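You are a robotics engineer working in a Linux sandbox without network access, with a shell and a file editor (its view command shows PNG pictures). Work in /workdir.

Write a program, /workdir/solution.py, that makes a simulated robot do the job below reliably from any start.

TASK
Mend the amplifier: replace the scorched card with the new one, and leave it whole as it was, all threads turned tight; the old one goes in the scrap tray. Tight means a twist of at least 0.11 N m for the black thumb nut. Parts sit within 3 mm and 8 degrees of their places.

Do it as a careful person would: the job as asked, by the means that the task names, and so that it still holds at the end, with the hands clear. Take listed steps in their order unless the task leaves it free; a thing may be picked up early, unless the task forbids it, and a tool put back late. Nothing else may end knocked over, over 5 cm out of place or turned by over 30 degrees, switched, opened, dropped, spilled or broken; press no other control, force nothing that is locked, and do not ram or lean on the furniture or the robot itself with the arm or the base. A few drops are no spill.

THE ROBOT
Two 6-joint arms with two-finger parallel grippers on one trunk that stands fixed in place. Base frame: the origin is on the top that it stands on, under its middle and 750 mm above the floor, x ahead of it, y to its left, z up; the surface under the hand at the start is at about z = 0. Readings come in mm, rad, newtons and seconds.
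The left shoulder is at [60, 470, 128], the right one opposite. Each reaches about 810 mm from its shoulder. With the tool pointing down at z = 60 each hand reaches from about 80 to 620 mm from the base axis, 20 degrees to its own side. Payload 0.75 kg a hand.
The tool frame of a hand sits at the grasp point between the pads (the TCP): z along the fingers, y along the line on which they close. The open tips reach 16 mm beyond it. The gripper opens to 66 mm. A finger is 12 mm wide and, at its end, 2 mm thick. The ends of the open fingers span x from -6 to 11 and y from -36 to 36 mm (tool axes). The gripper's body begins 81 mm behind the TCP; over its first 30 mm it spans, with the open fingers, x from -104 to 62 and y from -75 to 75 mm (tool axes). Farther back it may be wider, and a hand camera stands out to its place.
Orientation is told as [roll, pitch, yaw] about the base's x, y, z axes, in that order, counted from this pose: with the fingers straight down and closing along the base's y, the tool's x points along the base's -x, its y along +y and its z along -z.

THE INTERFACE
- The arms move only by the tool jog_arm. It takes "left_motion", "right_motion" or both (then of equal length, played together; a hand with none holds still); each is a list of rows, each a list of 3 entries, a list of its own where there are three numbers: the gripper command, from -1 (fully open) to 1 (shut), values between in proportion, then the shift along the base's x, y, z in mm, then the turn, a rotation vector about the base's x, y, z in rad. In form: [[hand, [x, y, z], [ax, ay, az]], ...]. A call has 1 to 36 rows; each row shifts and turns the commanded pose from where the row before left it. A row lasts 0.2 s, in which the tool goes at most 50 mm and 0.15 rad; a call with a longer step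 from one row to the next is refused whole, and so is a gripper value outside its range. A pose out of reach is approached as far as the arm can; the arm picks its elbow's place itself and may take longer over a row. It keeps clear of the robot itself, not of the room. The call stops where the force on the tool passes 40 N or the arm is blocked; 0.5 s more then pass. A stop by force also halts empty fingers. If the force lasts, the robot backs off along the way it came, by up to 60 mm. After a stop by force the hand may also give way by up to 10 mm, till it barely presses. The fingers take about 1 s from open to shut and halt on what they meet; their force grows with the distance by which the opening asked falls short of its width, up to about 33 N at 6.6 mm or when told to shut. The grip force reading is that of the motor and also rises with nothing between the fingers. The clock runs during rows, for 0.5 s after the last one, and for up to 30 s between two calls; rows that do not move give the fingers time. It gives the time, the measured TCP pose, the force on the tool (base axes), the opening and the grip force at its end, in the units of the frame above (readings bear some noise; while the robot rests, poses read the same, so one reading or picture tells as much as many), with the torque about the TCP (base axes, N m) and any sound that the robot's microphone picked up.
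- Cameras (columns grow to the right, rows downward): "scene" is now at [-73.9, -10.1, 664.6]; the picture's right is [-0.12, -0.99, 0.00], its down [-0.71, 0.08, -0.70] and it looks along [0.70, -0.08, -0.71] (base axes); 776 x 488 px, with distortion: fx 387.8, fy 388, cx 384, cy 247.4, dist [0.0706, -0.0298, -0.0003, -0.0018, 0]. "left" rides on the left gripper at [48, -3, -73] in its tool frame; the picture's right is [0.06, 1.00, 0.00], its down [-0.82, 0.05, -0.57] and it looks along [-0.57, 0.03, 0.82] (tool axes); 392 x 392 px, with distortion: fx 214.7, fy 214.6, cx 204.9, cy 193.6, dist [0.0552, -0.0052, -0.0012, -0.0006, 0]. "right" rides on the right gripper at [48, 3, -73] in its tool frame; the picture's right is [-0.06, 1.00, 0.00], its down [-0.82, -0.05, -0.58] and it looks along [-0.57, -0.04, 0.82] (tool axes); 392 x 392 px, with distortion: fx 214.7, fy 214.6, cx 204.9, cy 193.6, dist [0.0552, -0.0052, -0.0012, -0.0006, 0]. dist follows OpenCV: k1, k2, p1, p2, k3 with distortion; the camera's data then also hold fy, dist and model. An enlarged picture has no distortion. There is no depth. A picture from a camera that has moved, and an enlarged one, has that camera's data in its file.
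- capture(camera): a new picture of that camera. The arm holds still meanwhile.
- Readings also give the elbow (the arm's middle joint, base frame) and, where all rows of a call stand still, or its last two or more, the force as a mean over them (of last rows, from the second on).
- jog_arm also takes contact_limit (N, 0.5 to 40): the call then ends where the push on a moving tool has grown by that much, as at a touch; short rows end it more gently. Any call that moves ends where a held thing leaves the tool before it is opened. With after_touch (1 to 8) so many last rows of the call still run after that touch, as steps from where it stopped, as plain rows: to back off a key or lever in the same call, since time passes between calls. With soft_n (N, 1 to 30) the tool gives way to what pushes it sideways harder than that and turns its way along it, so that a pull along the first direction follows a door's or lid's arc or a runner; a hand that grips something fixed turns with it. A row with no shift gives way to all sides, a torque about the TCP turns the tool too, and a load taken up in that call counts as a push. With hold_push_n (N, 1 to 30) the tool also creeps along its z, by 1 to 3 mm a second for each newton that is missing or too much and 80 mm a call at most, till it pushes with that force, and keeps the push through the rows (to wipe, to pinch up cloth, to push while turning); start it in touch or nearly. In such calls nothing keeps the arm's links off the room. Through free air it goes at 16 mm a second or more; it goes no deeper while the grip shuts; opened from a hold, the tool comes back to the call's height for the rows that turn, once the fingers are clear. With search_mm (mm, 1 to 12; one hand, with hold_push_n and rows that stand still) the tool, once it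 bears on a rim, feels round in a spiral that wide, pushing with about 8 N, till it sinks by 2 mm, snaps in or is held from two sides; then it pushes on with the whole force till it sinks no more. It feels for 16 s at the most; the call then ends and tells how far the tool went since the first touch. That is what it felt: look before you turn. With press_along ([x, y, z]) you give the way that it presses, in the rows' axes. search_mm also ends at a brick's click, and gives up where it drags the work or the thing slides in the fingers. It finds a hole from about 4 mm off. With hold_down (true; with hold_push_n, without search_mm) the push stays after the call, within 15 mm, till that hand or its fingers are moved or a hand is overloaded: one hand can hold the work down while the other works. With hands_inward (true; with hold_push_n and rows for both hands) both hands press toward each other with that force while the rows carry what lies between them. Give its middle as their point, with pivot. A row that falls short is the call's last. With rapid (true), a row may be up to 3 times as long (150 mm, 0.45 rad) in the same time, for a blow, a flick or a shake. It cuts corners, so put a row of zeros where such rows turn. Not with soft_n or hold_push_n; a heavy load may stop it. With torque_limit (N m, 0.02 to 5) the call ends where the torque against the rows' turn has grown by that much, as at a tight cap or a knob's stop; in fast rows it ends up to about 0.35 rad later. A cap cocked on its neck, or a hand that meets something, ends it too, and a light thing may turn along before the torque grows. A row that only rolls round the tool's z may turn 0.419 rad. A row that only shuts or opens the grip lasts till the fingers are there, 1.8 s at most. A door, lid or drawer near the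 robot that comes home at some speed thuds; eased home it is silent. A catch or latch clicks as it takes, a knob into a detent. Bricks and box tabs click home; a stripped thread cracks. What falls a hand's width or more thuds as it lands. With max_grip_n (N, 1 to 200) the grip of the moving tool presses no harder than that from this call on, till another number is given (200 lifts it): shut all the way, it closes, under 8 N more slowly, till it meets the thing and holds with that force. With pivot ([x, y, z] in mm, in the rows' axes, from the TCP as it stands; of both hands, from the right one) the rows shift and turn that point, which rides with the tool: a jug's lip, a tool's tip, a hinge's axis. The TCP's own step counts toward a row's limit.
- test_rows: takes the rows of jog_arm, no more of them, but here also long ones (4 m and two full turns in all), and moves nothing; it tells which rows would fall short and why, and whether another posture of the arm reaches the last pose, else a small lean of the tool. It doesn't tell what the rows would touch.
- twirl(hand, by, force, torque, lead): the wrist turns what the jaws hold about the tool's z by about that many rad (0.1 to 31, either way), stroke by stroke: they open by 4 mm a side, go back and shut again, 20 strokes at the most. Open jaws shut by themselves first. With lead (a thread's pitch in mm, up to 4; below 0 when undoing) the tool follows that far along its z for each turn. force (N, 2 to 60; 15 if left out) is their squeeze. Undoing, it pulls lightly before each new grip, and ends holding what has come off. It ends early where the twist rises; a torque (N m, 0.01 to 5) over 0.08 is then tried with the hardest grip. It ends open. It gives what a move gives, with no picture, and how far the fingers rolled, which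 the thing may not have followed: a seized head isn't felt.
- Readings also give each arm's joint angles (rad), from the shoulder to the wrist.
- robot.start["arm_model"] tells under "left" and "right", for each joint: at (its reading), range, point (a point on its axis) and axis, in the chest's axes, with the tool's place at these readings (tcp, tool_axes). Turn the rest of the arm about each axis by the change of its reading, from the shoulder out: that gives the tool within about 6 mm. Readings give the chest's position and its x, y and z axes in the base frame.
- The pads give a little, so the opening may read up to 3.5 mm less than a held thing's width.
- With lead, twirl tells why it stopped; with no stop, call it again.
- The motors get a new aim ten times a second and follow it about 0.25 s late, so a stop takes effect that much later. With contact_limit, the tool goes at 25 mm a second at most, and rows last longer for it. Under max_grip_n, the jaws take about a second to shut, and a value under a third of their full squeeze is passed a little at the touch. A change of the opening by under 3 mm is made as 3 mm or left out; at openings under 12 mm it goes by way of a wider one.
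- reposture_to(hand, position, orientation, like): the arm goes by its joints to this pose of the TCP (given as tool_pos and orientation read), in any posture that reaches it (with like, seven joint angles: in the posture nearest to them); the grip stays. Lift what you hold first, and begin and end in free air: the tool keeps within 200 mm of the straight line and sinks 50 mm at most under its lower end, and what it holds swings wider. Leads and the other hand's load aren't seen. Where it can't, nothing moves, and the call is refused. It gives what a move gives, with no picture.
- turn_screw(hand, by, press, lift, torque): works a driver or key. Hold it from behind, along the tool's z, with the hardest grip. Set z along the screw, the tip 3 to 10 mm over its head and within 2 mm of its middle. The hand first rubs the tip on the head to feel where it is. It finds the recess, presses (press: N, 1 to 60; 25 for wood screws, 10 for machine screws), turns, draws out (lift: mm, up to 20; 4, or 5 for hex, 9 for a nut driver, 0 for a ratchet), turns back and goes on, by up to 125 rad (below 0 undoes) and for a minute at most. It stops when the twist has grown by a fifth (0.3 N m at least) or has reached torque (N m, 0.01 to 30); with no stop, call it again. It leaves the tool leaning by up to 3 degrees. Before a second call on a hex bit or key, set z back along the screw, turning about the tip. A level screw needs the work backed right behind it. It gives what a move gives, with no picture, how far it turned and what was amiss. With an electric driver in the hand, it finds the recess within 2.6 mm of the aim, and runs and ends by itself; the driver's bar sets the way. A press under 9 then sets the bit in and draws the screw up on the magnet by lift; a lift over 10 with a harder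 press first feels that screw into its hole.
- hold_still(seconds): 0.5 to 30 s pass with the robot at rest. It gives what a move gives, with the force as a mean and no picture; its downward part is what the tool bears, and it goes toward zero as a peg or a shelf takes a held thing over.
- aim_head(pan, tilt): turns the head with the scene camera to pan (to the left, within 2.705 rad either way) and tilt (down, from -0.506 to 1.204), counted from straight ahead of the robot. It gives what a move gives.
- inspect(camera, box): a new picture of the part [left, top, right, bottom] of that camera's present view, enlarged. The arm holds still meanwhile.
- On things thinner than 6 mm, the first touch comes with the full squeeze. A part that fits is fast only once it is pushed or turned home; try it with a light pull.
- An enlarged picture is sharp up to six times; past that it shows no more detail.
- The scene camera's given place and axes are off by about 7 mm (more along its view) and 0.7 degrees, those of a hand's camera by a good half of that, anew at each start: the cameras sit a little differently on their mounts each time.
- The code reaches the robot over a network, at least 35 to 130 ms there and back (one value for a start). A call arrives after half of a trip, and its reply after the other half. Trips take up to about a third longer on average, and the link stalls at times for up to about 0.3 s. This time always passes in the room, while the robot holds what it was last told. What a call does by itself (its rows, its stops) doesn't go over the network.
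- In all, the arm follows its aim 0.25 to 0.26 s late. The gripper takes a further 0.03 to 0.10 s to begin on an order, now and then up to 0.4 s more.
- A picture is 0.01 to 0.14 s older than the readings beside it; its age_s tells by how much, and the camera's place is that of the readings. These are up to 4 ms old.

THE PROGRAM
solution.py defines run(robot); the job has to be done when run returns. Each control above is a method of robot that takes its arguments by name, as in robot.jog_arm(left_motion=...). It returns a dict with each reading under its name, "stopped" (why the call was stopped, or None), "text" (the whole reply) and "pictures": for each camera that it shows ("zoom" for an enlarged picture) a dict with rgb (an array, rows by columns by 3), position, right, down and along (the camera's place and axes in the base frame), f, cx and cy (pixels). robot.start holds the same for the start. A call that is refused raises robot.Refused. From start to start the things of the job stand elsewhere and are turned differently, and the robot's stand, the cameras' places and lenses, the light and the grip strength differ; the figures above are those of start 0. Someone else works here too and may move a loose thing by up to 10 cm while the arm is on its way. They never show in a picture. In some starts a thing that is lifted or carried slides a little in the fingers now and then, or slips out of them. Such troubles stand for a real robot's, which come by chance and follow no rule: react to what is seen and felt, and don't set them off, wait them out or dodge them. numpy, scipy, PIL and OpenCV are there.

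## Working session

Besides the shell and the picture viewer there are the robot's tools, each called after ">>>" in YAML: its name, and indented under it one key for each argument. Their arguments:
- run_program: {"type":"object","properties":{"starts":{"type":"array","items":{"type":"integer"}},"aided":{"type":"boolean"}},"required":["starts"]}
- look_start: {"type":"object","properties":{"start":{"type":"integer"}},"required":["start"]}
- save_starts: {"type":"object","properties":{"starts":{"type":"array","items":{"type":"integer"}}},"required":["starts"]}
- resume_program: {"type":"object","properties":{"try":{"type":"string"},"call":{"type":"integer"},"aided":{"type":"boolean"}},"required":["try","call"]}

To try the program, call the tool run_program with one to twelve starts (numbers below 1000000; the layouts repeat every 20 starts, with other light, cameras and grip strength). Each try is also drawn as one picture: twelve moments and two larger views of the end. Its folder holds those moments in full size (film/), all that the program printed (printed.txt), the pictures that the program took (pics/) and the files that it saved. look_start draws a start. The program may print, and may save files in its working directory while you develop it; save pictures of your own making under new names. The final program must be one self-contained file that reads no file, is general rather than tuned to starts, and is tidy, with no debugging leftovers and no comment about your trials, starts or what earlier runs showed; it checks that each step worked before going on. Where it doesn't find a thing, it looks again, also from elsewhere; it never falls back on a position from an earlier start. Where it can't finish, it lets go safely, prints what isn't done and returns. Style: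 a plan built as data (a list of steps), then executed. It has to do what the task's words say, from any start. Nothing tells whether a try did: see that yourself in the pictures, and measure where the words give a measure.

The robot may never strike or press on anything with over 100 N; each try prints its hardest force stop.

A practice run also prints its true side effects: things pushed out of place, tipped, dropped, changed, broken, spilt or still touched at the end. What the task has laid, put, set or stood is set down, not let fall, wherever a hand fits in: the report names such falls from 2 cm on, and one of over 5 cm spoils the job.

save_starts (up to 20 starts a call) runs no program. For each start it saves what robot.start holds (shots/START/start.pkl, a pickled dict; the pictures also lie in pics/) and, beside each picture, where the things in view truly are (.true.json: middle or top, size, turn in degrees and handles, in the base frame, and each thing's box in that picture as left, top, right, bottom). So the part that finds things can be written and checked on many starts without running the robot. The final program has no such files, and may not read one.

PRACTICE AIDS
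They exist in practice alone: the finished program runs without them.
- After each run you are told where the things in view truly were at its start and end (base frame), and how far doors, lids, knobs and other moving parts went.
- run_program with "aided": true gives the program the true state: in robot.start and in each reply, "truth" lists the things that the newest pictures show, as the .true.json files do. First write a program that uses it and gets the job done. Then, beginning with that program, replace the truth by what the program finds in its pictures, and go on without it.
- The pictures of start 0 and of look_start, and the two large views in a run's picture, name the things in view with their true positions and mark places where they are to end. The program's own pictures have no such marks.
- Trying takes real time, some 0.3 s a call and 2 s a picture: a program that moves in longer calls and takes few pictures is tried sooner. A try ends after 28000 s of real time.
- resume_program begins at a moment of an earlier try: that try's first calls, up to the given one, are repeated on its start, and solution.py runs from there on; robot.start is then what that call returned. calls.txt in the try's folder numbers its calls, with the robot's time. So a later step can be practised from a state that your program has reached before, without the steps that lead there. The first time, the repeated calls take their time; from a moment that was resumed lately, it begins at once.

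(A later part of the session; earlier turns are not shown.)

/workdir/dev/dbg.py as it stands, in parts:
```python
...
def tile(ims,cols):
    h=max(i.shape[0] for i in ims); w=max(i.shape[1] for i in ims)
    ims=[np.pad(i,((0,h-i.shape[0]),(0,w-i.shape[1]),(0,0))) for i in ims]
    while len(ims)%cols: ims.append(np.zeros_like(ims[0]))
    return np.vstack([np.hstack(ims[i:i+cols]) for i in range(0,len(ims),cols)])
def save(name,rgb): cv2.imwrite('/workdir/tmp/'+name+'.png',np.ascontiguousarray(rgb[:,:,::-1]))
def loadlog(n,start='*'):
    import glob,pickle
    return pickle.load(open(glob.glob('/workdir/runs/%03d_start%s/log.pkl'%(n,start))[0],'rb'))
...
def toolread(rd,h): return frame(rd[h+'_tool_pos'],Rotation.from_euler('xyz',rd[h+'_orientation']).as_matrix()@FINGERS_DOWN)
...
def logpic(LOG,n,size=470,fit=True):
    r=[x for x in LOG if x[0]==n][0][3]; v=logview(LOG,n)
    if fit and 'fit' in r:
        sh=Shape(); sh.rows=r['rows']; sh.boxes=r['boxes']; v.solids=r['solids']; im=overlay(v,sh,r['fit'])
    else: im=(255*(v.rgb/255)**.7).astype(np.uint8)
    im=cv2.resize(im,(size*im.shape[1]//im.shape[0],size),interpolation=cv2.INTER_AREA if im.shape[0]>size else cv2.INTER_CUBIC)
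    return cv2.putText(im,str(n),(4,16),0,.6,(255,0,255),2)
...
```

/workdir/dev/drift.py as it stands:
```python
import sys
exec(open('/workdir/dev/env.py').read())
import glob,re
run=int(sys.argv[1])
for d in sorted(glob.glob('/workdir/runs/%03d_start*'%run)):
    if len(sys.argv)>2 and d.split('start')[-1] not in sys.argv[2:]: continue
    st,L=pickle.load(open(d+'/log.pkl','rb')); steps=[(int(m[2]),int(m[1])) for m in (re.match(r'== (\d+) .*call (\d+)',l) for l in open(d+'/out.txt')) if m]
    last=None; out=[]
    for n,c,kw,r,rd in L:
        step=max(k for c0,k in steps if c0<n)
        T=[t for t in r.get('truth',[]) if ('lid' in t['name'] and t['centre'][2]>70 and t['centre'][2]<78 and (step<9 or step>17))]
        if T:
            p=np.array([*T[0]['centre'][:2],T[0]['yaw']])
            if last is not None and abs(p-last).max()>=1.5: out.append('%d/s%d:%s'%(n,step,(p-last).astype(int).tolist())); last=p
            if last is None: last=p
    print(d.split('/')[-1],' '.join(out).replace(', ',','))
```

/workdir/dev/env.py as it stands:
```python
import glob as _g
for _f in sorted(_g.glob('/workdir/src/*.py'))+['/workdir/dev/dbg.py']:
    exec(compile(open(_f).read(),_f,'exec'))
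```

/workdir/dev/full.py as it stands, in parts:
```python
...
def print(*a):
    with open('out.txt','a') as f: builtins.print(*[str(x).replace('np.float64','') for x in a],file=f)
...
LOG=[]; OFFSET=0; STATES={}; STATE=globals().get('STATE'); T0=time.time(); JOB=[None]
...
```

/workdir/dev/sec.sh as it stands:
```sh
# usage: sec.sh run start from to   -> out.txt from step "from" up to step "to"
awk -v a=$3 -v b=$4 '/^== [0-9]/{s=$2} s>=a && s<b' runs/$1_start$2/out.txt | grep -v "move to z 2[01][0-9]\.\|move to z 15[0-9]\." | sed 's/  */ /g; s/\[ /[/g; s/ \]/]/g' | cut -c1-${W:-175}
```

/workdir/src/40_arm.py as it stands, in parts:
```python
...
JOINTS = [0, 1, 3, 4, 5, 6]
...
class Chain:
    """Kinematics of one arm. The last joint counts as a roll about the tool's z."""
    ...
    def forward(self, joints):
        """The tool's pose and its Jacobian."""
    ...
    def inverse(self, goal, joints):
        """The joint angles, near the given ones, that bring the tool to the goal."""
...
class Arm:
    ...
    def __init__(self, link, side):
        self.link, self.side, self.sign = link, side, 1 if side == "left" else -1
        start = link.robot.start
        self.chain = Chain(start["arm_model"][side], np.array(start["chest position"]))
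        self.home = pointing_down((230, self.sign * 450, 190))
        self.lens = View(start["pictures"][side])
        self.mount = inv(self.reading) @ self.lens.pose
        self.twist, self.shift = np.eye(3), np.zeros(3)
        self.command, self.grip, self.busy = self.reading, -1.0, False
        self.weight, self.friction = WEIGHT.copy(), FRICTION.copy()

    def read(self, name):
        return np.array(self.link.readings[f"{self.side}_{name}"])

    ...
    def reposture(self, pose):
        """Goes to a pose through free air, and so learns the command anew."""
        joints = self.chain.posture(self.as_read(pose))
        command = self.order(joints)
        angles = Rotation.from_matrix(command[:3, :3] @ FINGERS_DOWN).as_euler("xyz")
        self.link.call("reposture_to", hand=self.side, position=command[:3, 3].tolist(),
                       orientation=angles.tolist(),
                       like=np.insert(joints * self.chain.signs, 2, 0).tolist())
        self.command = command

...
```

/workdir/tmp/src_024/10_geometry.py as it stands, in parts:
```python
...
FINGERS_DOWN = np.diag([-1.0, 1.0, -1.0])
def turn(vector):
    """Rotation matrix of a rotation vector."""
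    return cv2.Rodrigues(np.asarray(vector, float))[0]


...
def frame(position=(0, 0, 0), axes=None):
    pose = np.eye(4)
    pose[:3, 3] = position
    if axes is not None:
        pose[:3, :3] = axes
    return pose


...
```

```bash
cd /workdir && for d in runs/025_*; do echo "## $d"; grep -h "Trouble\|STOPPED\|thud\|crack" $d/out.txt | grep -v "torque grew" | cut -c1-170; done; W=200 bash dev/sec.sh 025 34 13 14 | head -60
```

```text
## runs/025_start21
## runs/025_start22
## runs/025_start23
Trouble while trying to put the retainer bar on: the bar is nowhere to be seen
Trouble while trying to put the retainer bar on: the bar is nowhere to be seen
Trouble while trying to put the retainer bar on: the bar is nowhere to be seen
Trouble while trying to put the retainer bar on: the bar is nowhere to be seen
Trouble while trying to put the retainer bar on: the bar is nowhere to be seen
## runs/025_start25
Trouble while trying to plug in the new card: the lying card isn't seen where it should be
## runs/025_start29
## runs/025_start32
## runs/025_start33
## runs/025_start34
172 STOPPED stopped in row 2 (right hand): the force on the tool passed its limit 
Trouble while trying to pull out the scorched card: stopped in row 2 (right hand): the force on the tool passed its limit at 40 N (the readings are from after the stop); 
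Trouble while trying to pull out the scorched card: the scorched card isn't in the hand
Trouble while trying to pull out the scorched card: the scorched card isn't in the hand
Trouble while trying to pull out the scorched card: the scorched card isn't in the hand
Trouble while trying to pull out the scorched card: the scorched card isn't in the hand
## runs/025_start36
## runs/025_start37
## runs/025_start38
Trouble while trying to pull out the scorched card: the card doesn't come out of its socket
## runs/025_start39
== 13 pull out the scorched card | call 145 t 370 real 1182
149 fix 250 0.87 [-2.6 -1. -1.5 -0.5 0.9 -0.7]
151 fix 156 0.79 [-0.2 -0.2 0.2 -0. -0.1 -0.1]
152 move to z 54.4 l [352.2 117.3 57.5] q6 -1.68 gap 0.0 F [1. 0.5 6.7]
153 push -22 amp [([334.0, 71.0, 40.0], 0)] l [352.1 117.2 57.4] q6 -1.66 gap 0.0 F [2.3 -4.5 27.8]
156 fix 276 0.83 [0.1 0.5 -0.2 0.3 0. -0.4]
158 fix 201 0.84 [-0.6 -0.5 0.1 -0.1 -0.1 0.6]
159 settle 1.3 r [351.4 28.1 51.3] q6 2.51 gap 44.1 F [2.5 3.2 4.2]
160 grip r [351. 27.9 50.8] q6 2.51 gap 16.7 F [-0.1 1.2 0.5] est [350.6 31.1 12.] true [339. 43. 31.] y-90 t0
161 push 3 amp [([334.0, 71.0, 40.0], 0)] r [350.9 27.9 50.9] q6 2.51 gap 16.7 F [-2.8 -2.9 -12.] est [350.5 31.1 12.1] true [339. 43. 31.] y-90 t0
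162 push 5 amp [([334.0, 71.0, 40.0], 0)] r [351. 28.2 52.] q6 2.51 gap 16.7 F [0.2 1.2 -10.1] est [350.6 31.3 13.2] true [339. 43. 32.] y-90 t0
163 push 7 amp [([334.0, 71.0, 40.0], 0)] r [350.9 28.2 52.5] q6 2.51 gap 16.7 F [-3.5 -3.6 -14.6] est [350.5 31.3 13.7] true [339. 43. 33.] y-90 t0
164 push 9 amp [([334.0, 71.0, 40.0], 0)] r [350.9 28. 52.8] q6 2.51 gap 16.7 F [9.3 15.7 -13.3] est [350.5 31.1 14.] true [339. 43. 33.] y-90 t0
165 push 11 amp [([334.0, 71.0, 40.0], 0)] r [350.9 28. 53.1] q6 2.51 gap 16.7 F [2.3 5.2 -17.7] est [350.5 31.1 14.3] true [339. 43. 34.] y-90 t0
166 push 13 amp [([334.0, 71.0, 40.0], 0)] r [350.8 28.1 53.7] q6 2.51 gap 16.7 F [6. 11.8 -18.4] est [350.4 31.2 14.9] true [339. 43. 34.] y-90 t0
167 push 15 amp [([334.0, 71.0, 40.0], 0)] r [350.8 28.1 54.] q6 2.51 gap 16.7 F [12.6 19.1 -18.8] est [350.4 31.3 15.2] true [339. 43. 34.] y-90 t0
168 push 17 amp [([334.0, 71.0, 40.0], 0)] r [350.8 28.1 54.2] q6 2.51 gap 16.7 F [14.5 24.1 -19.5] est [350.4 31.3 15.4] true [339. 43. 34.] y-90 t0
169 push 19 amp [([334.0, 71.0, 40.0], 0)] r [350.8 28.5 54.3] q6 2.51 gap 16.9 F [17.4 28.5 -18.3] est [350.4 31.8 15.5] true [339. 43. 35.] y-90 t1
170 push 21 amp [([334.0, 71.0, 40.0], 0)] r [351. 29.2 54.8] q6 2.51 gap 16.9 F [15.2 24.6 -20.] est [350.6 32.6 16.] true [339. 43. 36.] y-90 t1
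171 push 23 amp [([334.0, 71.0, 40.0], 0)] r [351. 29.7 56.3] q6 2.52 gap 16.9 F [12.3 18.5 -23.] est [350.6 33.2 17.5] true [340. 44. 37.] y-90 t2
172 STOPPED stopped in row 2 (right hand): the force on the tool passed its limit 
172 SOUND pop
Trouble while trying to pull out the scorched card: stopped in row 2 (right hand): the force on the tool passed its limit at 40 N (the readings are from after the stop); the commanded pose is now the 
174 move to z 92.6 r [351.6 26. 83.5] q6 2.51 gap 35.9 F [9.1 15.2 -1.4]
179 move to z 107.7 l [380.1 103.4 143.3] q6 -1.66 gap 35.9 F [2.5 -3.4 -4.3]
183 relocate 429 0.81 [-1.3 0.9 -0.3 0.1 -0.7 0.1]
183 relocate 429 0.81 [-0.8 -0.1 -0.3 0.1 -0.7 -0.]
186 fix 225 0.78 [0.6 -0.2 -0.2 0.1 0.3 0.]
188 fix 123 0.63 [-0.5 -0.5 0.4 -0.2 -0.2 0.]
189 move to z 54.4 l [351. 117.9 57.4] q6 -1.68 gap 0.0 F [-0.5 0.7 7.6]
190 push -22 amp [([334.0, 71.0, 40.0], 0)] l [351. 117.9 57.3] q6 -1.67 gap 0.0 F [-3.2 4.1 34.3]
193 fix 249 0.76 [1.5 -0.6 -0.3 0.1 0.4 -0.7]
195 fix 180 0.72 [-1.3 -0.1 0.1 -0.1 -0.4 0.5]
197 settle 1.4 r [350. 29. 52.2] q6 2.51 gap 43.9 F [4.1 8.8 1.]
Trouble while trying to pull out the scorched card: the scorched card isn't in the hand
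200 move to z 75.7 r [353.4 15.2 74.1] q6 2.51 gap 35.9 F [3.5 7.2 -3.3]
205 move to z 79.6 l [353.7 130.8 85.3] q6 -1.71 gap 35.9 F [7. -5.7 -2.9]
209 relocate 425 0.80 [-0.7 -0.3 -0.3 0. -0.8 -0.]
209 relocate 425 0.80 [-0.8 -0.1 -0.3 0.1 -0.8 0.]
212 fix 217 0.74 [0.1 0.8 -0.3 0.2 0.2 0.]
214 fix 124 0.59 [-0.2 -0.5 0.1 -0.1 -0.3 -0.1]
215 move to z 54.4 l [350.6 116.2 57.3] q6 -1.69 gap 0.0 F [0.7 1. 7.]
216 push -22 amp [([334.0, 71.0, 40.0], 0)] l [350.6 116.1 57.2] q6 -1.68 gap 0.0 F [-3.1 3.5 31.7]
219 fix 237 0.76 [0.5 0.2 0.1 0.1 0.3 -0.2]
221 fix 154 0.67 [-0.4 -0.2 -0.2 -0. -0.2 0.3]
224 settle 0.4 r [350.5 29.9 51.1] q6 2.51 gap 44.1 F [6.2 9.3 0.9]
Trouble while trying to pull out the scorched card: the scorched card isn't in the hand
227 move to z 74.9 r [353.1 20.2 77.4] q6 2.51 gap 35.9 F [6.1 10. -1.4]
232 move to z 78.1 l [354.1 132.9 80.8] q6 -1.71 gap 35.9 F [6.3 -5.8 -3.6]
236 relocate 424 0.80 [-0.7 -0.2 -0.3 0. -0.8 -0.]
236 relocate 424 0.80 [-0.8 -0. -0.3 0. -0.8 0.]
239 fix 232 0.78 [0.1 0.7 -0.2 0.1 0.3 -0.]
241 fix 120 0.59 [-0.4 -0.7 0.3 -0. -0.3 0.1]
242 move to z 54.4 l [352.4 116.1 57.4] q6 -1.70 gap 0.0 F [1.8 0.1 6.9]
243 push -22 amp [([334.0, 70.0, 40.0], 0)] l [352.4 116. 57.3] q6 -1.70 gap 0.0 F [2.7 -2.1 27.9]
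246 fix 239 0.74 [0.5 0.5 -0.1 -0. 0.2 -0.5]
248 fix 164 0.68 [-1. -0.6 0.4 -0.1 -0.3 0.5]
250 settle 1.6 r [350.5 29. 50.1] q6 2.52 gap 44.1 F [5.9 10.8 0.]
Trouble while trying to pull out the scorched card: the scorched card isn't in the hand
253 move to z 74.0 r [351.3 22.2 75.] q6 2.52 gap 35.9 F [4.8 10.5 -2.4]
```

```bash
cd /workdir && W=170 bash dev/sec.sh 025 23 16 17 | head -50; python3 dev/thr2.py 25; python3 dev/drift.py 25 | cut -c1-220
```

```text
== 16 put the retainer bar on | call 227 t 511 real 1460
230 recognise yellow 59/0.45 53/0.40 53/0.40 6/0.14 0/0.00 [] near [285. -171.5 4.8]
232 recognise yellow 116/0.84 115/0.83 45/0.33 43/0.32 42/0.31 [(array([284.9, -174.3, 4.2]), 1)] near [364.6 -173.6 4.]
234 recognise yellow 53/0.40 52/0.40 50/0.39 9/0.17 0/0.00 [] near [284.9 -174.3 4.2]
236 recognise yellow 34/0.25 25/0.19 18/0.13 16/0.12 12/0.09 [] near [534.9 -44. 4.]
237 recognise yellow 33/0.24 8/0.06 0/0.00 0/0.00 0/0.00 [] near [364.1 -383.6 4.]
238 recognise yellow 110/0.80 110/0.80 42/0.30 10/0.15 0/0.00 [(array([284. , -173.7, 5.5]), 1)] near [144.6 -153.1 4.]
240 recognise yellow 62/0.47 62/0.46 61/0.46 10/0.21 0/0.00 [] near [284. -173.7 5.5]
242 recognise yellow 40/0.29 39/0.29 22/0.17 22/0.17 13/0.10 [] near [365.3 116.4 4.]
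243 recognise yellow 45/0.33 45/0.33 39/0.29 38/0.28 34/0.25 [] near [145.3 116.9 4.]
244 recognise yellow 38/0.28 34/0.25 27/0.20 19/0.14 16/0.12 [] near [534.3 -284. 4.]
246 recognise yellow 21/0.16 21/0.16 15/0.11 13/0.10 9/0.07 [] near [474.9 -33.8 4.]
248 recognise yellow 18/0.25 19/0.18 19/0.16 13/0.17 11/0.08 [] near [475.2 86.2 4.]
250 recognise yellow 37/0.48 44/0.33 43/0.32 41/0.29 31/0.23 [] near [424.6 -183.7 4.]
252 recognise yellow 90/0.67 90/0.67 90/0.66 22/0.16 13/0.12 [(array([284. , -173.9, 8.4]), 1)] near [274.6 -173.4 4.]
254 recognise yellow 63/0.47 63/0.47 63/0.47 10/0.14 0/0.00 [] near [284. -173.9 8.4]
256 recognise yellow 43/0.32 40/0.29 30/0.22 0/0.00 0/0.00 [] near [344.2 -323.5 4.]
258 recognise yellow 35/0.26 21/0.23 25/0.19 18/0.14 16/0.12 [] near [204.9 -23.2 4.]
260 recognise yellow 39/0.29 39/0.28 38/0.28 37/0.28 23/0.27 [] near [205.2 106.8 4.]
262 recognise yellow 0/0.00 0/0.00 0/0.00 0/0.00 0/0.00 [] near [104.6 -153. 4.]
Trouble while trying to put the retainer bar on: the bar is nowhere to be seen
268 move to z 189.5 r [91.3 -155.7 186.9] q6 1.51 gap 35.8 F [0.3 0.3 -3.4]
269 move to z 186.9 r [91.9 -154.9 188.] q6 1.51 gap 35.8 F [0.3 7.2 3.3]
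272 relocate 559 0.78 [-0.6 0.8 -0.5 -0. -0.7 0.2]
272 relocate 559 0.78 [-0.7 0. -0.5 -0. -0.7 -0.]
275 recognise yellow 54/0.41 54/0.41 53/0.41 11/0.22 0/0.00 [] near [285. -171.5 4.8]
277 recognise yellow 117/0.85 117/0.85 46/0.33 44/0.33 42/0.31 [(array([284.8, -174.2, 4.4]), 1)] near [365.5 -172.7 4.]
279 recognise yellow 52/0.39 52/0.39 51/0.39 13/0.26 0/0.00 [] near [284.8 -174.2 4.4]
281 recognise yellow 26/0.19 17/0.13 16/0.12 13/0.10 12/0.09 [] near [535.3 -42.4 4.]
282 recognise yellow 48/0.35 33/0.24 10/0.07 0/0.00 0/0.00 [] near [365.9 -382.7 4.]
283 recognise yellow 111/0.80 110/0.80 45/0.33 9/0.15 0/0.00 [(array([284.2, -173.8, 5.3]), 1)] near [145.5 -153.2 4.]
285 recognise yellow 54/0.41 53/0.41 53/0.41 13/0.24 0/0.00 [] near [284.2 -173.8 5.3]
287 recognise yellow 28/0.20 28/0.20 22/0.17 22/0.17 12/0.09 [] near [364.9 117.3 4.]
288 recognise yellow 46/0.33 44/0.32 40/0.29 40/0.29 34/0.25 [] near [144.9 116.8 4.]
289 recognise yellow 41/0.30 34/0.25 25/0.18 19/0.14 15/0.11 [] near [535.7 -282.4 4.]
291 recognise yellow 29/0.28 20/0.15 13/0.10 13/0.10 10/0.08 [] near [475.2 -32.5 4.]
293 recognise yellow 25/0.20 18/0.21 18/0.17 19/0.14 9/0.07 [] near [475. 87.5 4.]
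295 recognise yellow 38/0.48 44/0.33 44/0.33 39/0.28 30/0.22 [] near [425.5 -182.6 4.]
297 recognise yellow 97/0.72 97/0.72 97/0.72 19/0.14 16/0.12 [(array([284.8, -173.6, 6.8]), 1)] near [275.5 -172.9 4.]
299 recognise yellow 57/0.43 55/0.42 55/0.42 9/0.20 0/0.00 [] near [284.8 -173.6 6.8]
301 recognise yellow 42/0.31 39/0.29 31/0.23 0/0.00 0/0.00 [] near [345.8 -322.8 4.]
303 recognise yellow 34/0.26 28/0.26 22/0.24 19/0.14 17/0.13 [] near [205.2 -23.1 4.]
305 recognise yellow 38/0.35 38/0.28 38/0.28 37/0.28 23/0.29 [] near [205. 106.9 4.]
307 recognise yellow 0/0.00 0/0.00 0/0.00 0/0.00 0/0.00 [] near [105.5 -153.2 4.]
Trouble while trying to put the retainer bar on: the bar is nowhere to be seen
313 move to z 189.8 r [94.5 -156.9 187.9] q6 1.51 gap 35.8 F [0.7 0.3 -3.9]
314 move to z 187.9 r [94.2 -157.1 188.1] q6 1.51 gap 35.8 F [-0.5 -0.2 1.2]
317 relocate 558 0.78 [-0.7 0. -0.5 -0. -0.7 0.]
317 relocate 558 0.78 [-0.7 0. -0.5 -0. -0.7 -0.]
320 recognise yellow 58/0.44 58/0.44 58/0.44 9/0.19 0/0.00 [] near [285. -171.5 4.8]
025_start21 
025_start22 301/s18:[-1,2,1] 378/s20:[0,2,0] 545/s24:[-1,-2,-1]
025_start23 
025_start25 404/s21:[-2,2,1]
025_start29 278/s18:[-2,-1,0] 374/s21:[-1,2,1] 479/s25:[-1,-2,-1]
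025_start32 462/s23:[-2,-1,0]
025_start33 306/s18:[0,-2,-1] 518/s25:[-2,-1,0]
025_start34 
025_start36 310/s18:[1,-2,0]
025_start37 81/s5:[-1,-2,0] 391/s21:[0,2,0] 508/s25:[-2,-1,-1]
025_start38 107/s7:[-2,-1,0] 451/s21:[-2,1,1] 502/s23:[0,-2,0]
025_start39 
```

```bash
cd /workdir && cat > /tmp/a.py <<'EOF'
exec(open('/workdir/dev/env.py').read())
st,L=loadlog(25,23)
ims=[logpic(L,n,480,False) for n in (230,252)]
st2,L2=loadlog(25,34)
ims+=[logpic(L2,n,480,False) for n in (186,193,195)]
ims+=[logpic(L2,183,480,False)[:,100:580]]
save('a',tile(ims,3))
for n in (172,174):
    print([ (t['name'],t.get('centre'),t.get('tilt'),t['yaw']) for t in [x for x in L2 if x[0]==n][0][3]['truth'] if 'card' in t['name']])
print([x for x in L2 if x[0]==172][0][3]['text'][-900:])
EOF
python3 /tmp/a.py; W=170 bash dev/sec.sh 025 38 13 15 | head -60
```

```text
[('new card', [310.0, 304.0, 14.0], 90, 46.0), ('scorched card', [344.0, 52.0, 53.0], 4, -91.0)]
[('new card', [310.0, 304.0, 14.0], 90, 46.0), ('scorched card', [341.0, 51.0, 40.0], 8, -92.0)]
15]
left_force: [0.6, -0.9, 1.3]
left_moment: [0.08, 0.08, -0.04]
left_finger_gap: 0.0
left_grip_force: 23.1
left_joint angles: [0.668, 0.22, 0.0, 2.019, 0.843, 0.672, 1.655]
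left_elbow: [157.1, 393.0, 407.8]
right_tool_pos: [342.1, 51.0, 70.1]
right_orientation: [0.086, 0.319, -1.508]
right_force: [0.2, 0.8, 2.6]
right_moment: [0.12, 0.0, 0.0]
right_finger_gap: 16.9
right_grip_force: 33.5
right_joint angles: [1.038, 0.693, 0.0, 1.086, 0.122, 1.052, 2.517]
right_elbow: [179.9, -265.2, 321.0]
right joints allow a turn about the tool's z of: [0.524, -5.585]
chest position: [0.1, 0.2, 128.1]
chest axes: [[1.0, 0.0, 0.0], [0.0, 1.0, 0.0], [0.0, 0.0, 1.0]]
head pan, tilt: [-0.002, 0.949]
heard: pop
stops so far: 1, the hardest at 40 N
stopped in row 2 (right hand): the force on the tool passed its limit at 40 N (the readings are from after the stop); the commanded pose is now the measured one
== 13 pull out the scorched card | call 153 t 382 real 1128
157 fix 272 0.87 [4.6 5.4 2.2 0.8 -1.2 1.5]
159 fix 173 0.83 [1.1 1.2 -0.5 0.4 -0.2 0.2]
160 move to z 54.4 l [345.5 84.2 57.5] q6 -1.81 gap 0.0 F [-0.1 0.4 7.7]
161 push -22 amp [([332.0, 19.0, 40.0], 0)] l [345.6 84.3 57.] q6 -1.81 gap 0.0 F [5.9 -6.6 26.9]
164 fix 275 0.87 [0.5 -0.5 -0.2 0.3 0. -0.3]
166 fix 189 0.80 [-0.9 0.5 0. -0. 0.1 0.5]
171 settle 1.3 r [344.8 -5.1 50.9] q6 2.42 gap 43.8 F [2.4 4.2 -0.9]
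172 grip r [345.1 -5.1 51.] q6 2.42 gap 16.8 F [2. 3.3 0.2] est [345.3 -1.9 12.] true [338. -8. 31.] y-90 t0
173 push 3 amp [([332.0, 20.0, 40.0], 0)] r [345.1 -5.1 51.1] q6 2.42 gap 16.8 F [-1.7 -2.6 -13.6] est [345.3 -1.9 12.1] true [338. -8. 31.] y-90 t0
174 push 5 amp [([332.0, 20.0, 40.0], 0)] r [345.1 -5.1 51.1] q6 2.42 gap 16.8 F [-1.4 -1.3 -15.3] est [345.4 -2. 12.1] true [338. -8. 31.] y-90 t0
175 push 7 amp [([332.0, 20.0, 40.0], 0)] r [345.1 -5.1 51.2] q6 2.42 gap 16.8 F [4.2 5.3 -14.2] est [345.4 -2. 12.2] true [338. -8. 31.] y-90 t0
176 push 9 amp [([332.0, 20.0, 40.0], 0)] r [345.1 -5.1 51.2] q6 2.42 gap 16.8 F [1.4 2.6 -16.9] est [345.4 -2. 12.2] true [338. -8. 31.] y-90 t0
177 push 11 amp [([332.0, 20.0, 40.0], 0)] r [345.1 -5.1 51.3] q6 2.42 gap 16.8 F [4.2 5.9 -17.] est [345.4 -2. 12.3] true [338. -8. 31.] y-90 t0
178 push 13 amp [([332.0, 20.0, 40.0], 0)] r [345.1 -5.1 51.4] q6 2.43 gap 16.8 F [2.2 2.8 -21.] est [345.5 -2. 12.4] true [338. -8. 31.] y-90 t0
179 push 15 amp [([332.0, 20.0, 40.0], 0)] r [345. -5.2 51.8] q6 2.43 gap 16.8 F [4.1 5.3 -19.9] est [345.4 -2.1 12.8] true [338. -8. 32.] y-90 t0
180 push 17 amp [([332.0, 20.0, 40.0], 0)] r [345. -5.2 52.] q6 2.43 gap 16.8 F [2.9 3.9 -24.6] est [345.4 -2.1 13.] true [338. -8. 32.] y-90 t0
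181 push 19 amp [([332.0, 20.0, 40.0], 0)] r [345.1 -5.2 52.3] q6 2.43 gap 16.8 F [3.5 4.1 -26.8] est [345.5 -2.1 13.3] true [338. -8. 32.] y-90 t0
182 push 21 amp [([332.0, 20.0, 40.0], 0)] r [345.4 -4.8 52.3] q6 2.43 gap 16.8 F [4.3 7.2 -26.5] est [345.7 -1.6 13.3] true [338. -8. 32.] y-90 t0
183 push 23 amp [([332.0, 20.0, 40.0], 0)] r [345.5 -4.8 52.5] q6 2.42 gap 16.8 F [5.7 8.8 -26.5] est [345.7 -1.6 13.5] true [338. -8. 33.] y-90 t0
184 push 25 amp [([332.0, 20.0, 40.0], 0)] r [345.6 -4.8 52.7] q6 2.42 gap 16.8 F [9.1 12.5 -26.8] est [345.8 -1.6 13.7] true [338. -8. 33.] y-90 t0
185 push 27 amp [([332.0, 20.0, 40.0], 0)] r [345.7 -4.9 52.7] q6 2.42 gap 16.8 F [12.2 16.1 -28.5] est [345.9 -1.7 13.7] true [338. -8. 33.] y-90 t0
186 push 29 amp [([332.0, 20.0, 40.0], 0)] r [345.9 -4.7 52.9] q6 2.42 gap 16.8 F [10.1 13.3 -29.7] est [346.1 -1.5 13.9] true [338. -8. 33.] y-90 t0
187 fix 105 0.75 [0.2 0.2 -0.5 -0.1 -0.1 0.2]
Trouble while trying to pull out the scorched card: the card doesn't come out of its socket
189 move to z 78.3 r [347.5 -10.7 79.9] q6 2.42 gap 35.8 F [5.2 10.6 -2.1]
194 move to z 78.0 l [348.7 100.6 81.3] q6 -1.82 gap 36.0 F [7.1 -7.4 -3.4]
198 relocate 432 0.81 [-2.4 0.2 -0.3 -0. -0.7 0.4]
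198 relocate 433 0.82 [-0.7 0. -0.4 -0. -0.7 0.]
201 fix 274 0.87 [0.3 -1.5 0.8 -0.4 0.2 -0.6]
203 fix 191 0.84 [1.3 1.6 -0.9 0.2 -0.2 0.2]
204 move to z 54.4 l [346.3 84.5 57.5] q6 -1.82 gap 0.0 F [0.7 -0.6 8.2]
205 push -22 amp [([332.0, 20.0, 40.0], 0)] l [346.3 84.5 57.1] q6 -1.83 gap 0.0 F [1.9 -2.4 25.5]
208 fix 266 0.85 [2.2 -0.1 0.5 0.2 -0.1 -1.1]
210 fix 173 0.76 [-1.1 0.5 -0. -0.1 0.2 0.6]
212 settle 0.6 r [343.6 -4.7 50.8] q6 2.42 gap 43.8 F [1.4 2. -2.1]
213 grip r [343.8 -4.7 50.9] q6 2.42 gap 16.8 F [0.3 -0.4 0.] est [343.7 -1.8 12.] true [338. -8. 33.] y-90 t0
214 push 3 amp [([332.0, 20.0, 40.0], 0)] r [343.8 -4.7 51.] q6 2.42 gap 16.8 F [-1.2 -2.7 -11.1] est [343.8 -1.9 12.1] true [338. -8. 33.] y-90 t1
215 push 5 amp [([332.0, 20.0, 40.0], 0)] r [343.8 -4.7 51.1] q6 2.42 gap 16.8 F [3.1 5.6 -11.3] est [343.8 -1.9 12.2] true [338. -8. 33.] y-90 t1
216 push 7 amp [([332.0, 20.0, 40.0], 0)] r [343.8 -4.7 51.1] q6 2.42 gap 16.8 F [1.4 4. -14.9] est [343.8 -1.9 12.2] true [338. -8. 33.] y-90 t1
217 push 9 amp [([332.0, 20.0, 40.0], 0)] r [343.8 -4.7 51.1] q6 2.42 gap 16.8 F [1.7 1.7 -17.5] est [343.8 -1.9 12.2] true [338. -8. 34.] y-90 t1
218 push 11 amp [([332.0, 20.0, 40.0], 0)] r [343.9 -4.7 51.3] q6 2.43 gap 16.8 F [0.4 0.5 -19.] est [344. -1.9 12.4] true [338. -8. 34.] y-90 t0
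219 push 13 amp [([332.0, 20.0, 40.0], 0)] r [343.8 -4.9 51.7] q6 2.43 gap 16.8 F [-2.4 -3. -21.2] est [343.9 -2.1 12.8] true [338. -8. 34.] y-90 t0
220 push 15 amp [([332.0, 20.0, 40.0], 0)] r [343.8 -4.9 52.] q6 2.43 gap 16.8 F [-0.7 -1.3 -22.8] est [343.9 -2.1 13.1] true [338. -8. 34.] y-90 t0
221 push 17 amp [([332.0, 20.0, 40.0], 0)] r [343.8 -4.4 52.2] q6 2.43 gap 16.8 F [5. 7.3 -21.5] est [343.9 -1.6 13.3] true [338. -8. 35.] y-90 t0
222 push 19 amp [([332.0, 20.0, 40.0], 0)] r [344. -4.7 52.8] q6 2.43 gap 16.8 F [-1.7 -1.6 -21.6] est [344. -1.9 13.9] true [338. -8. 35.] y-90 t0
223 push 21 amp [([332.0, 20.0, 40.0], 0)] r [344.1 -4.6 53.3] q6 2.43 gap 16.8 F [5. 7.5 -24.5] est [344.1 -1.8 14.4] true [338. -8. 36.] y-90 t1
224 push 23 amp [([332.0, 20.0, 40.0], 0)] r [344.3 -4.3 54.3] q6 2.43 gap 16.9 F [4.5 5.9 -25.2] est [344.2 -1.4 15.4] true [338. -7. 37.] y-90 t1
225 SOUND pop
225 push 25 amp [([332.0, 20.0, 40.0], 0)] r [352.4 11.3 110.5] q6 2.43 gap 16.9 F [1.3 3. -4.4] est [355. 18.6 72.3] true [348. 10. 93.] y-91 t4
226 fix 187 0.76 [-0.3 -0.1 0.2 -0.1 -0.3 -0.3]
227 move to z 111.0 r [344.3 -6.7 112.] q6 2.46 gap 16.9 F [-7.2 -12.4 -1.3] est [344.2 -4. 73.] true [337. -10. 94.] y-90 t5
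228 move to z 87.1 l [347.2 96.4 89.7] q6 -1.91 gap 0.0 F [-0.5 -1.2 -6.1]
== 14 put the scorched card in the scrap tray | call 228 t 487 real 1454
231 recognise red 111/0.73 53/0.35 [(array([391.3, -241. , 8.9]), 1)] near [365.6 -163.5 4.]
233 recognise red 104/0.96 104/0.96 [(array([394.6, -254.3, 2.5]), 0)] near [391.3 -241. 8.9]
235 scrap:scrap tray 85 0.95 [1.1 4.1 1. 0.3 0.5 0.9]
237 move to z 43.9 r [396.3 -252.5 45.8] q6 1.76 gap 16.8 F [1.1 -0.8 8.1] est [396.4 -249.3 6.8] true [390. -251. 28.] y-91 t1
238 move to z 39.9 r [396.7 -251.6 45.7] q6 1.74 gap 16.8 F [1.6 1.2 13.7] est [397.1 -248.2 6.8] true [391. -250. 28.] y-91 t2
```

View /workdir/tmp/a.png

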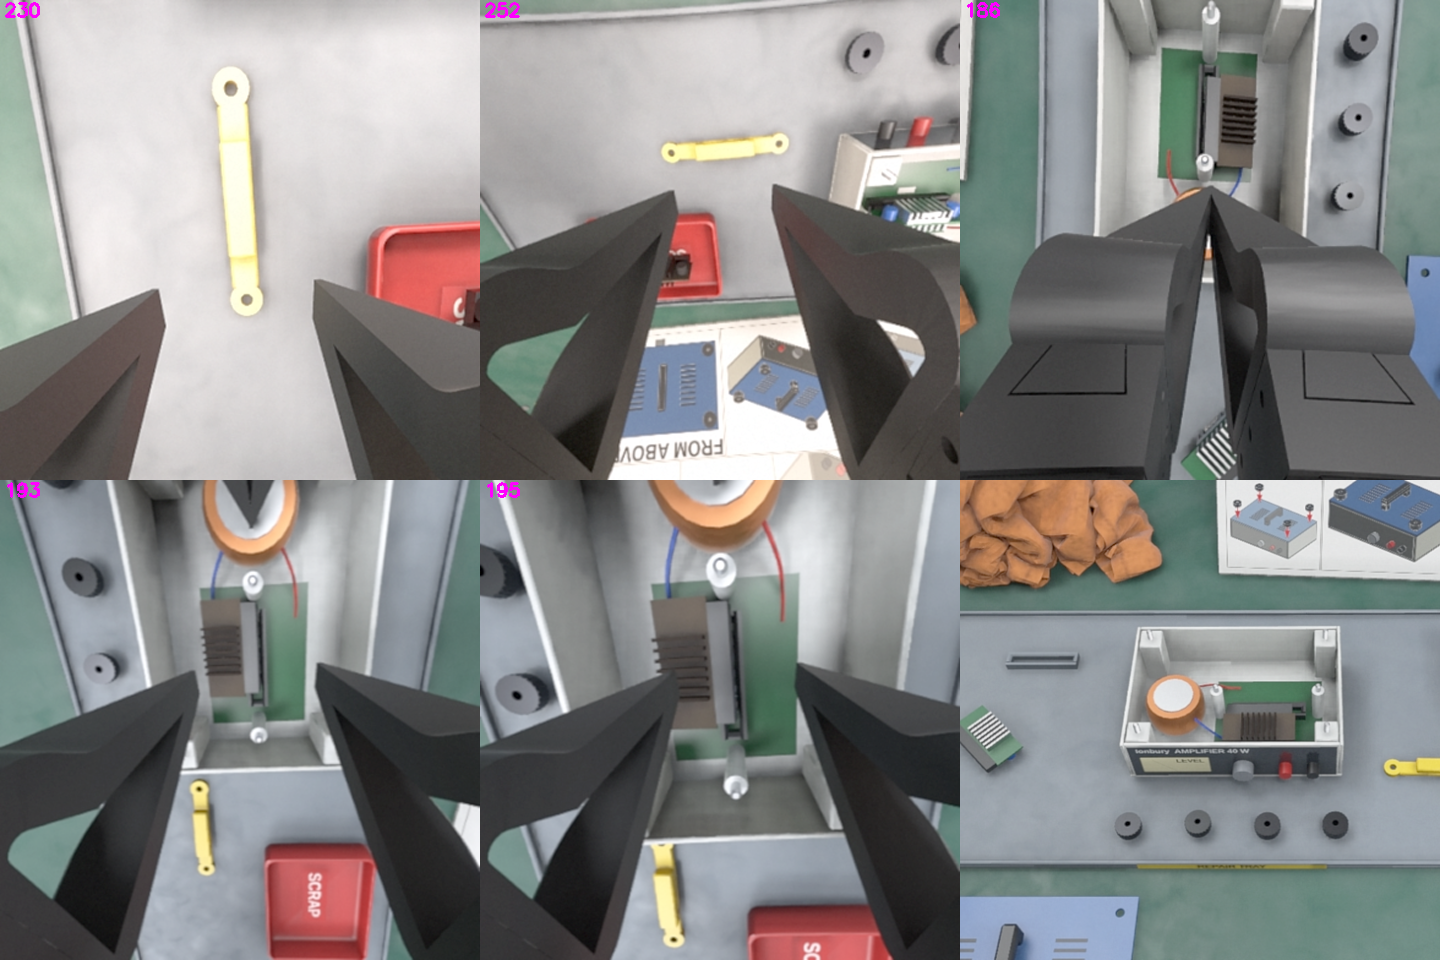

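```bash
cd /workdir && cat > /tmp/a.py <<'EOF'
exec(open('/workdir/dev/env.py').read())
import glob,re
def cmds(st,LOG,side):
    ch=Chain(st['arm_model'][side],np.array(st['chest position'])); cmd=None; out={}
    for n,c,kw,r,rd in LOG:
        if c=='reposture_to' and kw['hand']==side: cmd=frame(kw['position'],Rotation.from_euler('xyz',kw['orientation']).as_matrix()@FINGERS_DOWN)
        m=kw.get(side+'_motion')
        if m and cmd is not None:
            for x in m: cmd=frame(cmd[:3,3]+x[1],turn(x[2])@cmd[:3,:3])
            if r.get('stopped'): cmd=None; continue
            out[n]=(cmd.copy(),rd)
    return ch,out
for run,s in ((25,34),(25,38),(25,21),(25,22),(25,29),(25,33)):
    st,L=loadlog(run,s); ch,C=cmds(st,L,'right')
    txt=open('runs/%03d_start%d/out.txt'%(run,s)).read(); txt=txt[txt.index('== 13'):]; txt=txt[:txt.index('== 14')] if '== 14' in txt else txt
    print('##',s)
    for m in list(re.finditer(r'(\d+)\s+push (\d+) ',txt))[:14]:
        n=int(m[1])
        if n not in C: continue
        cmd,rd=C[n]; q=ch.inverse(toolread(rd,'right'),np.array(rd['right_joint angles'])[JOINTS]*ch.signs); e=ch.inverse(cmd,q)-q
        J=ch.forward(q)[1]; W=np.r_[rd['right_force'],np.array(rd['right_moment'])*1e3]
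        print(n,m[2],'e',(e*1e3).round(0),'tau',(-J.T@W/1e3).round(2),'want',(J[:3].T@(Z*int(m[2]))/1e3).round(1))
EOF
python3 /tmp/a.py
```

```text
## 34
161 3 e [ -2. -55. -21.   1.  -1.   8.] tau [-0.71 -7.11 -4.96  0.26 -1.19  0.14] want [ 0.  -1.7 -1.   0.1 -0.1  0. ]
162 5 e [ -2. -63. -18.   4. -10.   7.] tau [-0.35 -5.82 -3.17  0.14 -0.33  0.11] want [ 0.  -2.9 -1.7  0.1 -0.2  0. ]
163 7 e [ -2. -69. -23.   5. -10.   7.] tau [-0.87 -8.72 -6.12  0.24 -1.53  0.12] want [ 0.  -4.1 -2.4  0.1 -0.3  0. ]
164 9 e [ -2. -75. -28.   6. -11.   7.] tau [ 0.29 -6.79 -0.14  0.36  2.39  0.09] want [ 0.  -5.2 -3.1  0.2 -0.4  0. ]
165 11 e [ -1. -81. -32.   7. -13.   7.] tau [-0.33 -9.88 -4.55  0.51  0.19  0.13] want [ 0.  -6.4 -3.7  0.2 -0.5  0. ]
166 13 e [ -1. -87. -35.   9. -16.   7.] tau [-0.28 -9.76 -2.84  0.36  1.56  0.11] want [ 0.  -7.6 -4.4  0.3 -0.6  0. ]
167 15 e [ -1. -93. -41.   9. -15.   8.] tau [ 1.05 -9.42 -0.58  0.76  3.25  0.13] want [ 0.  -8.7 -5.1  0.3 -0.7  0. ]
168 17 e [ -0. -99. -45.  10. -16.   7.] tau [ 0.57 -9.64  0.37  0.52  4.    0.15] want [ 0.  -9.9 -5.8  0.3 -0.8  0. ]
169 19 e [  -0. -105.  -49.   10.  -16.    7.] tau [ 0.79 -8.87  1.85  0.56  4.75  0.17] want [  0.  -11.1  -6.5   0.4  -0.9   0. ]
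170 21 e [   1. -113.  -50.    9.  -18.    7.] tau [  0.8  -10.21   0.07   0.66   3.83   0.14] want [  0.  -12.2  -7.2   0.4  -1.1   0. ]
171 23 e [   1. -117.  -55.    9.  -17.    5.] tau [  1.04 -11.94  -2.21   0.77   2.93   0.15] want [  0.  -13.4  -7.9   0.5  -1.2   0. ]
## 38
173 3 e [ -0. -46. -15.   2.  -1.   8.] tau [-0.02 -7.17 -5.02  0.28 -0.86 -0.01] want [ 0.  -1.6 -1.   0.1 -0.1  0. ]
174 5 e [ -1. -52. -19.   6.  -2.   6.] tau [-0.45 -7.99 -5.21  0.3  -0.74  0.19] want [ 0.  -2.7 -1.7  0.1 -0.2  0. ]
175 7 e [ -1. -58. -22.   7.  -4.   6.] tau [ 0.29 -7.31 -2.84  0.44  0.43  0.18] want [ 0.  -3.8 -2.3  0.1 -0.3  0. ]
176 9 e [ -1. -63. -26.  12.  -5.   3.] tau [-0.17 -8.84 -4.65  0.49 -0.21  0.15] want [ 0.  -4.9 -3.   0.2 -0.4  0. ]
177 11 e [ -1. -69. -30.  13.  -7.   3.] tau [ 0.22 -8.76 -3.59  0.42  0.42  0.1 ] want [ 0.  -5.9 -3.6  0.2 -0.5  0. ]
178 13 e [ -1. -74. -33.  15.  -9.   1.] tau [  0.14 -10.91  -5.73   0.69  -0.2    0.18] want [ 0.  -7.  -4.3  0.3 -0.6  0. ]
179 15 e [ -1. -79. -37.  16. -11.   0.] tau [  0.28 -10.26  -4.62   0.6    0.27   0.18] want [ 0.  -8.1 -5.   0.3 -0.7  0. ]
180 17 e [ -0. -85. -41.  18. -12.   0.] tau [  0.18 -12.74  -6.52   0.87  -0.1    0.19] want [ 0.  -9.2 -5.6  0.4 -0.8  0. ]
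181 19 e [  0. -91. -44.  19. -15.   1.] tau [  0.41 -13.9   -7.11   0.8   -0.13   0.14] want [  0.  -10.2  -6.3   0.4  -0.9   0. ]
182 21 e [  1. -99. -46.  19. -16.   0.] tau [ -0.01 -13.7   -6.29   0.81   0.3    0.11] want [  0.  -11.3  -7.    0.4  -1.    0. ]
183 23 e [   3. -104.  -49.   16.  -19.    5.] tau [  0.3  -13.58  -5.71   0.83   0.69   0.02] want [  0.  -12.4  -7.6   0.5  -1.1   0. ]
184 25 e [   3. -110.  -52.   17.  -21.    5.] tau [  0.64 -13.78  -4.73   0.94   1.22   0.17] want [  0.  -13.5  -8.3   0.5  -1.2   0. ]
185 27 e [   4. -116.  -56.   18.  -22.    5.] tau [  1.02 -14.62  -4.17   0.95   1.76   0.16] want [  0.  -14.6  -8.9   0.6  -1.3   0. ]
186 29 e [   4. -123.  -57.   20.  -25.    4.] tau [  0.79 -15.55  -5.62   1.04   1.02   0.21] want [  0.  -15.7  -9.6   0.6  -1.4   0. ]
## 21
167 3 e [ -0. -51. -24.   3.   1.   4.] tau [-0.22 -7.68 -4.72  0.4  -0.67  0.19] want [ 0.  -1.7 -1.   0.1 -0.1  0. ]
168 5 e [ -1. -57. -29.   6.   1.   3.] tau [ 0.52 -5.39  0.25  0.23  2.21  0.04] want [ 0.  -2.9 -1.7  0.2 -0.2  0. ]
169 7 e [ -2. -63. -33.   7.  -2.   2.] tau [-0.02 -8.62 -3.03  0.45  0.95  0.07] want [ 0.  -4.  -2.4  0.2 -0.3  0. ]
170 9 e [ -2. -69. -36.   8.  -3.   2.] tau [ 0.72 -8.92 -1.83  0.45  2.    0.03] want [ 0.  -5.2 -3.   0.3 -0.4  0. ]
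171 11 e [ -2. -75. -40.  10.  -6.   2.] tau [  0.03 -11.51  -6.56   0.79  -0.66   0.1 ] want [ 0.  -6.3 -3.7  0.3 -0.5  0. ]
172 13 e [ -1. -81. -42.   9. -11.   3.] tau [  0.08 -12.94  -8.56   0.84  -1.8    0.1 ] want [ 0.  -7.5 -4.4  0.4 -0.6  0. ]
173 15 e [ -1. -88. -45.  10. -13.   3.] tau [ -0.09 -11.67  -5.45   0.62   0.2    0.03] want [ 0.  -8.6 -5.   0.5 -0.6  0. ]
174 17 e [  0. -96. -42.   9. -25.   5.] tau [ -0.13 -14.07  -9.39   1.    -2.06   0.04] want [ 0.  -9.8 -5.7  0.6 -0.7  0. ]
175 19 e [  0. -41.  -8.  -0.  -7.   4.] tau [ 0.13 -2.23 -0.33  0.14  0.55  0.09] want [  0.  -11.2  -6.9   0.7  -1.2   0. ]
## 22
165 3 e [ -1. -51. -12.   2. -15.  -3.] tau [-0.14 -8.93 -8.09  0.67 -3.11  0.09] want [ 0.  -1.7 -1.   0.1 -0.1  0. ]
166 5 e [ -1. -60. -20.   3. -11.  -1.] tau [-0.51 -8.38 -6.72  0.46 -2.15 -0.12] want [ 0.  -2.9 -1.7  0.2 -0.2  0. ]
167 7 e [ -2. -65. -23.   7. -15.  -2.] tau [ 0.13 -7.71 -3.63  0.41  0.09  0.06] want [ 0.  -4.  -2.3  0.2 -0.3  0. ]
168 9 e [ -2. -71. -27.   8. -17.  -3.] tau [ -0.74 -10.2   -6.94   0.49  -1.61   0.04] want [ 0.  -5.2 -3.   0.3 -0.3  0. ]
169 11 e [ -2. -42.  -9.   0.  -4.   0.] tau [ 0.23 -2.94 -1.6   0.32 -0.17  0.01] want [ 0.  -6.4 -3.8  0.4 -0.6  0. ]
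## 29
160 3 e [ -3. -45. -26.   4.   4.   3.] tau [-0.28 -5.1  -2.62  0.23  0.03  0.06] want [ 0.  -1.5 -0.9  0.1 -0.1 -0. ]
161 5 e [ -3. -50. -30.   6.   3.   3.] tau [-0.39 -6.57 -4.02  0.34 -0.3  -0.04] want [ 0.  -2.5 -1.6  0.2 -0.2 -0. ]
162 7 e [ -3. -55. -33.   7.   1.   3.] tau [-0.27 -7.24 -4.94  0.46 -0.69 -0.02] want [ 0.  -3.4 -2.2  0.3 -0.3 -0. ]
163 9 e [ -3. -59. -38.   9.  -0.   3.] tau [-0.34 -8.36 -5.5   0.73 -0.65  0.07] want [ 0.  -4.4 -2.8  0.4 -0.3 -0. ]
164 11 e [ -3. -65. -38.   9.  -6.   3.] tau [-0.13 -8.11 -4.7   0.54 -0.25 -0.06] want [ 0.  -5.4 -3.5  0.5 -0.4 -0. ]
165 13 e [ -3. -71. -42.  10.  -7.   4.] tau [ 0.16 -9.06 -4.94  0.69 -0.1  -0.01] want [ 0.  -6.4 -4.1  0.6 -0.5 -0. ]
166 15 e [ -3. -77. -43.  11. -11.   1.] tau [ 0.93 -9.9  -3.69  0.73  0.77 -0.09] want [ 0.  -7.4 -4.7  0.7 -0.5 -0. ]
167 17 e [ -3. -83. -47.  13. -11.  -1.] tau [  0.86 -12.09  -7.64   1.49  -0.77   0.07] want [ 0.  -8.4 -5.4  0.8 -0.6 -0. ]
168 19 e [ -4. -88. -49.  15. -13.  -1.] tau [  0.17 -12.46  -7.61   1.18  -0.73  -0.02] want [ 0.  -9.4 -6.   0.9 -0.7 -0. ]
169 21 e [ -3. -94. -50.  17. -17.  -1.] tau [  0.58 -11.3   -5.41   1.09   0.13  -0.01] want [  0.  -10.4  -6.7   1.   -0.8  -0. ]
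170 23 e [ -3. -30. -20.  -1.  -2.  -0.] tau [-0.11 -2.39 -1.87  0.3  -0.52  0.03] want [  0.  -11.7  -8.1   1.1  -1.3  -0. ]
## 33
169 3 e [ -1. -47. -25.   1.   1.   8.] tau [-0.71 -6.13 -5.18  0.33 -1.43  0.13] want [ 0.  -1.6 -1.   0.1 -0.1  0. ]
170 5 e [ -1. -53. -28.   2.  -1.   8.] tau [-0.13 -5.2  -2.41  0.23  0.21  0.11] want [ 0.  -2.7 -1.6  0.2 -0.2  0. ]
171 7 e [ -0. -60. -27.   4.  -9.   8.] tau [-0.4  -6.94 -4.64  0.45 -0.79  0.13] want [ 0.  -3.7 -2.3  0.2 -0.3  0. ]
172 9 e [ -1. -67. -30.   5. -10.   7.] tau [ -0.14 -10.09  -6.28   0.59  -0.85   0.11] want [ 0.  -4.8 -2.9  0.3 -0.4  0. ]
173 11 e [ -0. -72. -33.   7. -13.   8.] tau [ 0.19 -9.45 -4.56  0.59 -0.02  0.03] want [ 0.  -5.9 -3.6  0.3 -0.5  0. ]
174 13 e [  2. -79. -36.   3. -15.   9.] tau [ 0.28 -9.53 -4.82  0.73 -0.01  0.01] want [ 0.  -7.  -4.2  0.4 -0.6  0. ]
175 15 e [  2. -41.  -9.  -6.  -7.  10.] tau [-0.23 -3.41 -2.01  0.11 -0.19 -0.03] want [ 0.  -8.2 -5.3  0.5 -0.9  0. ]
```

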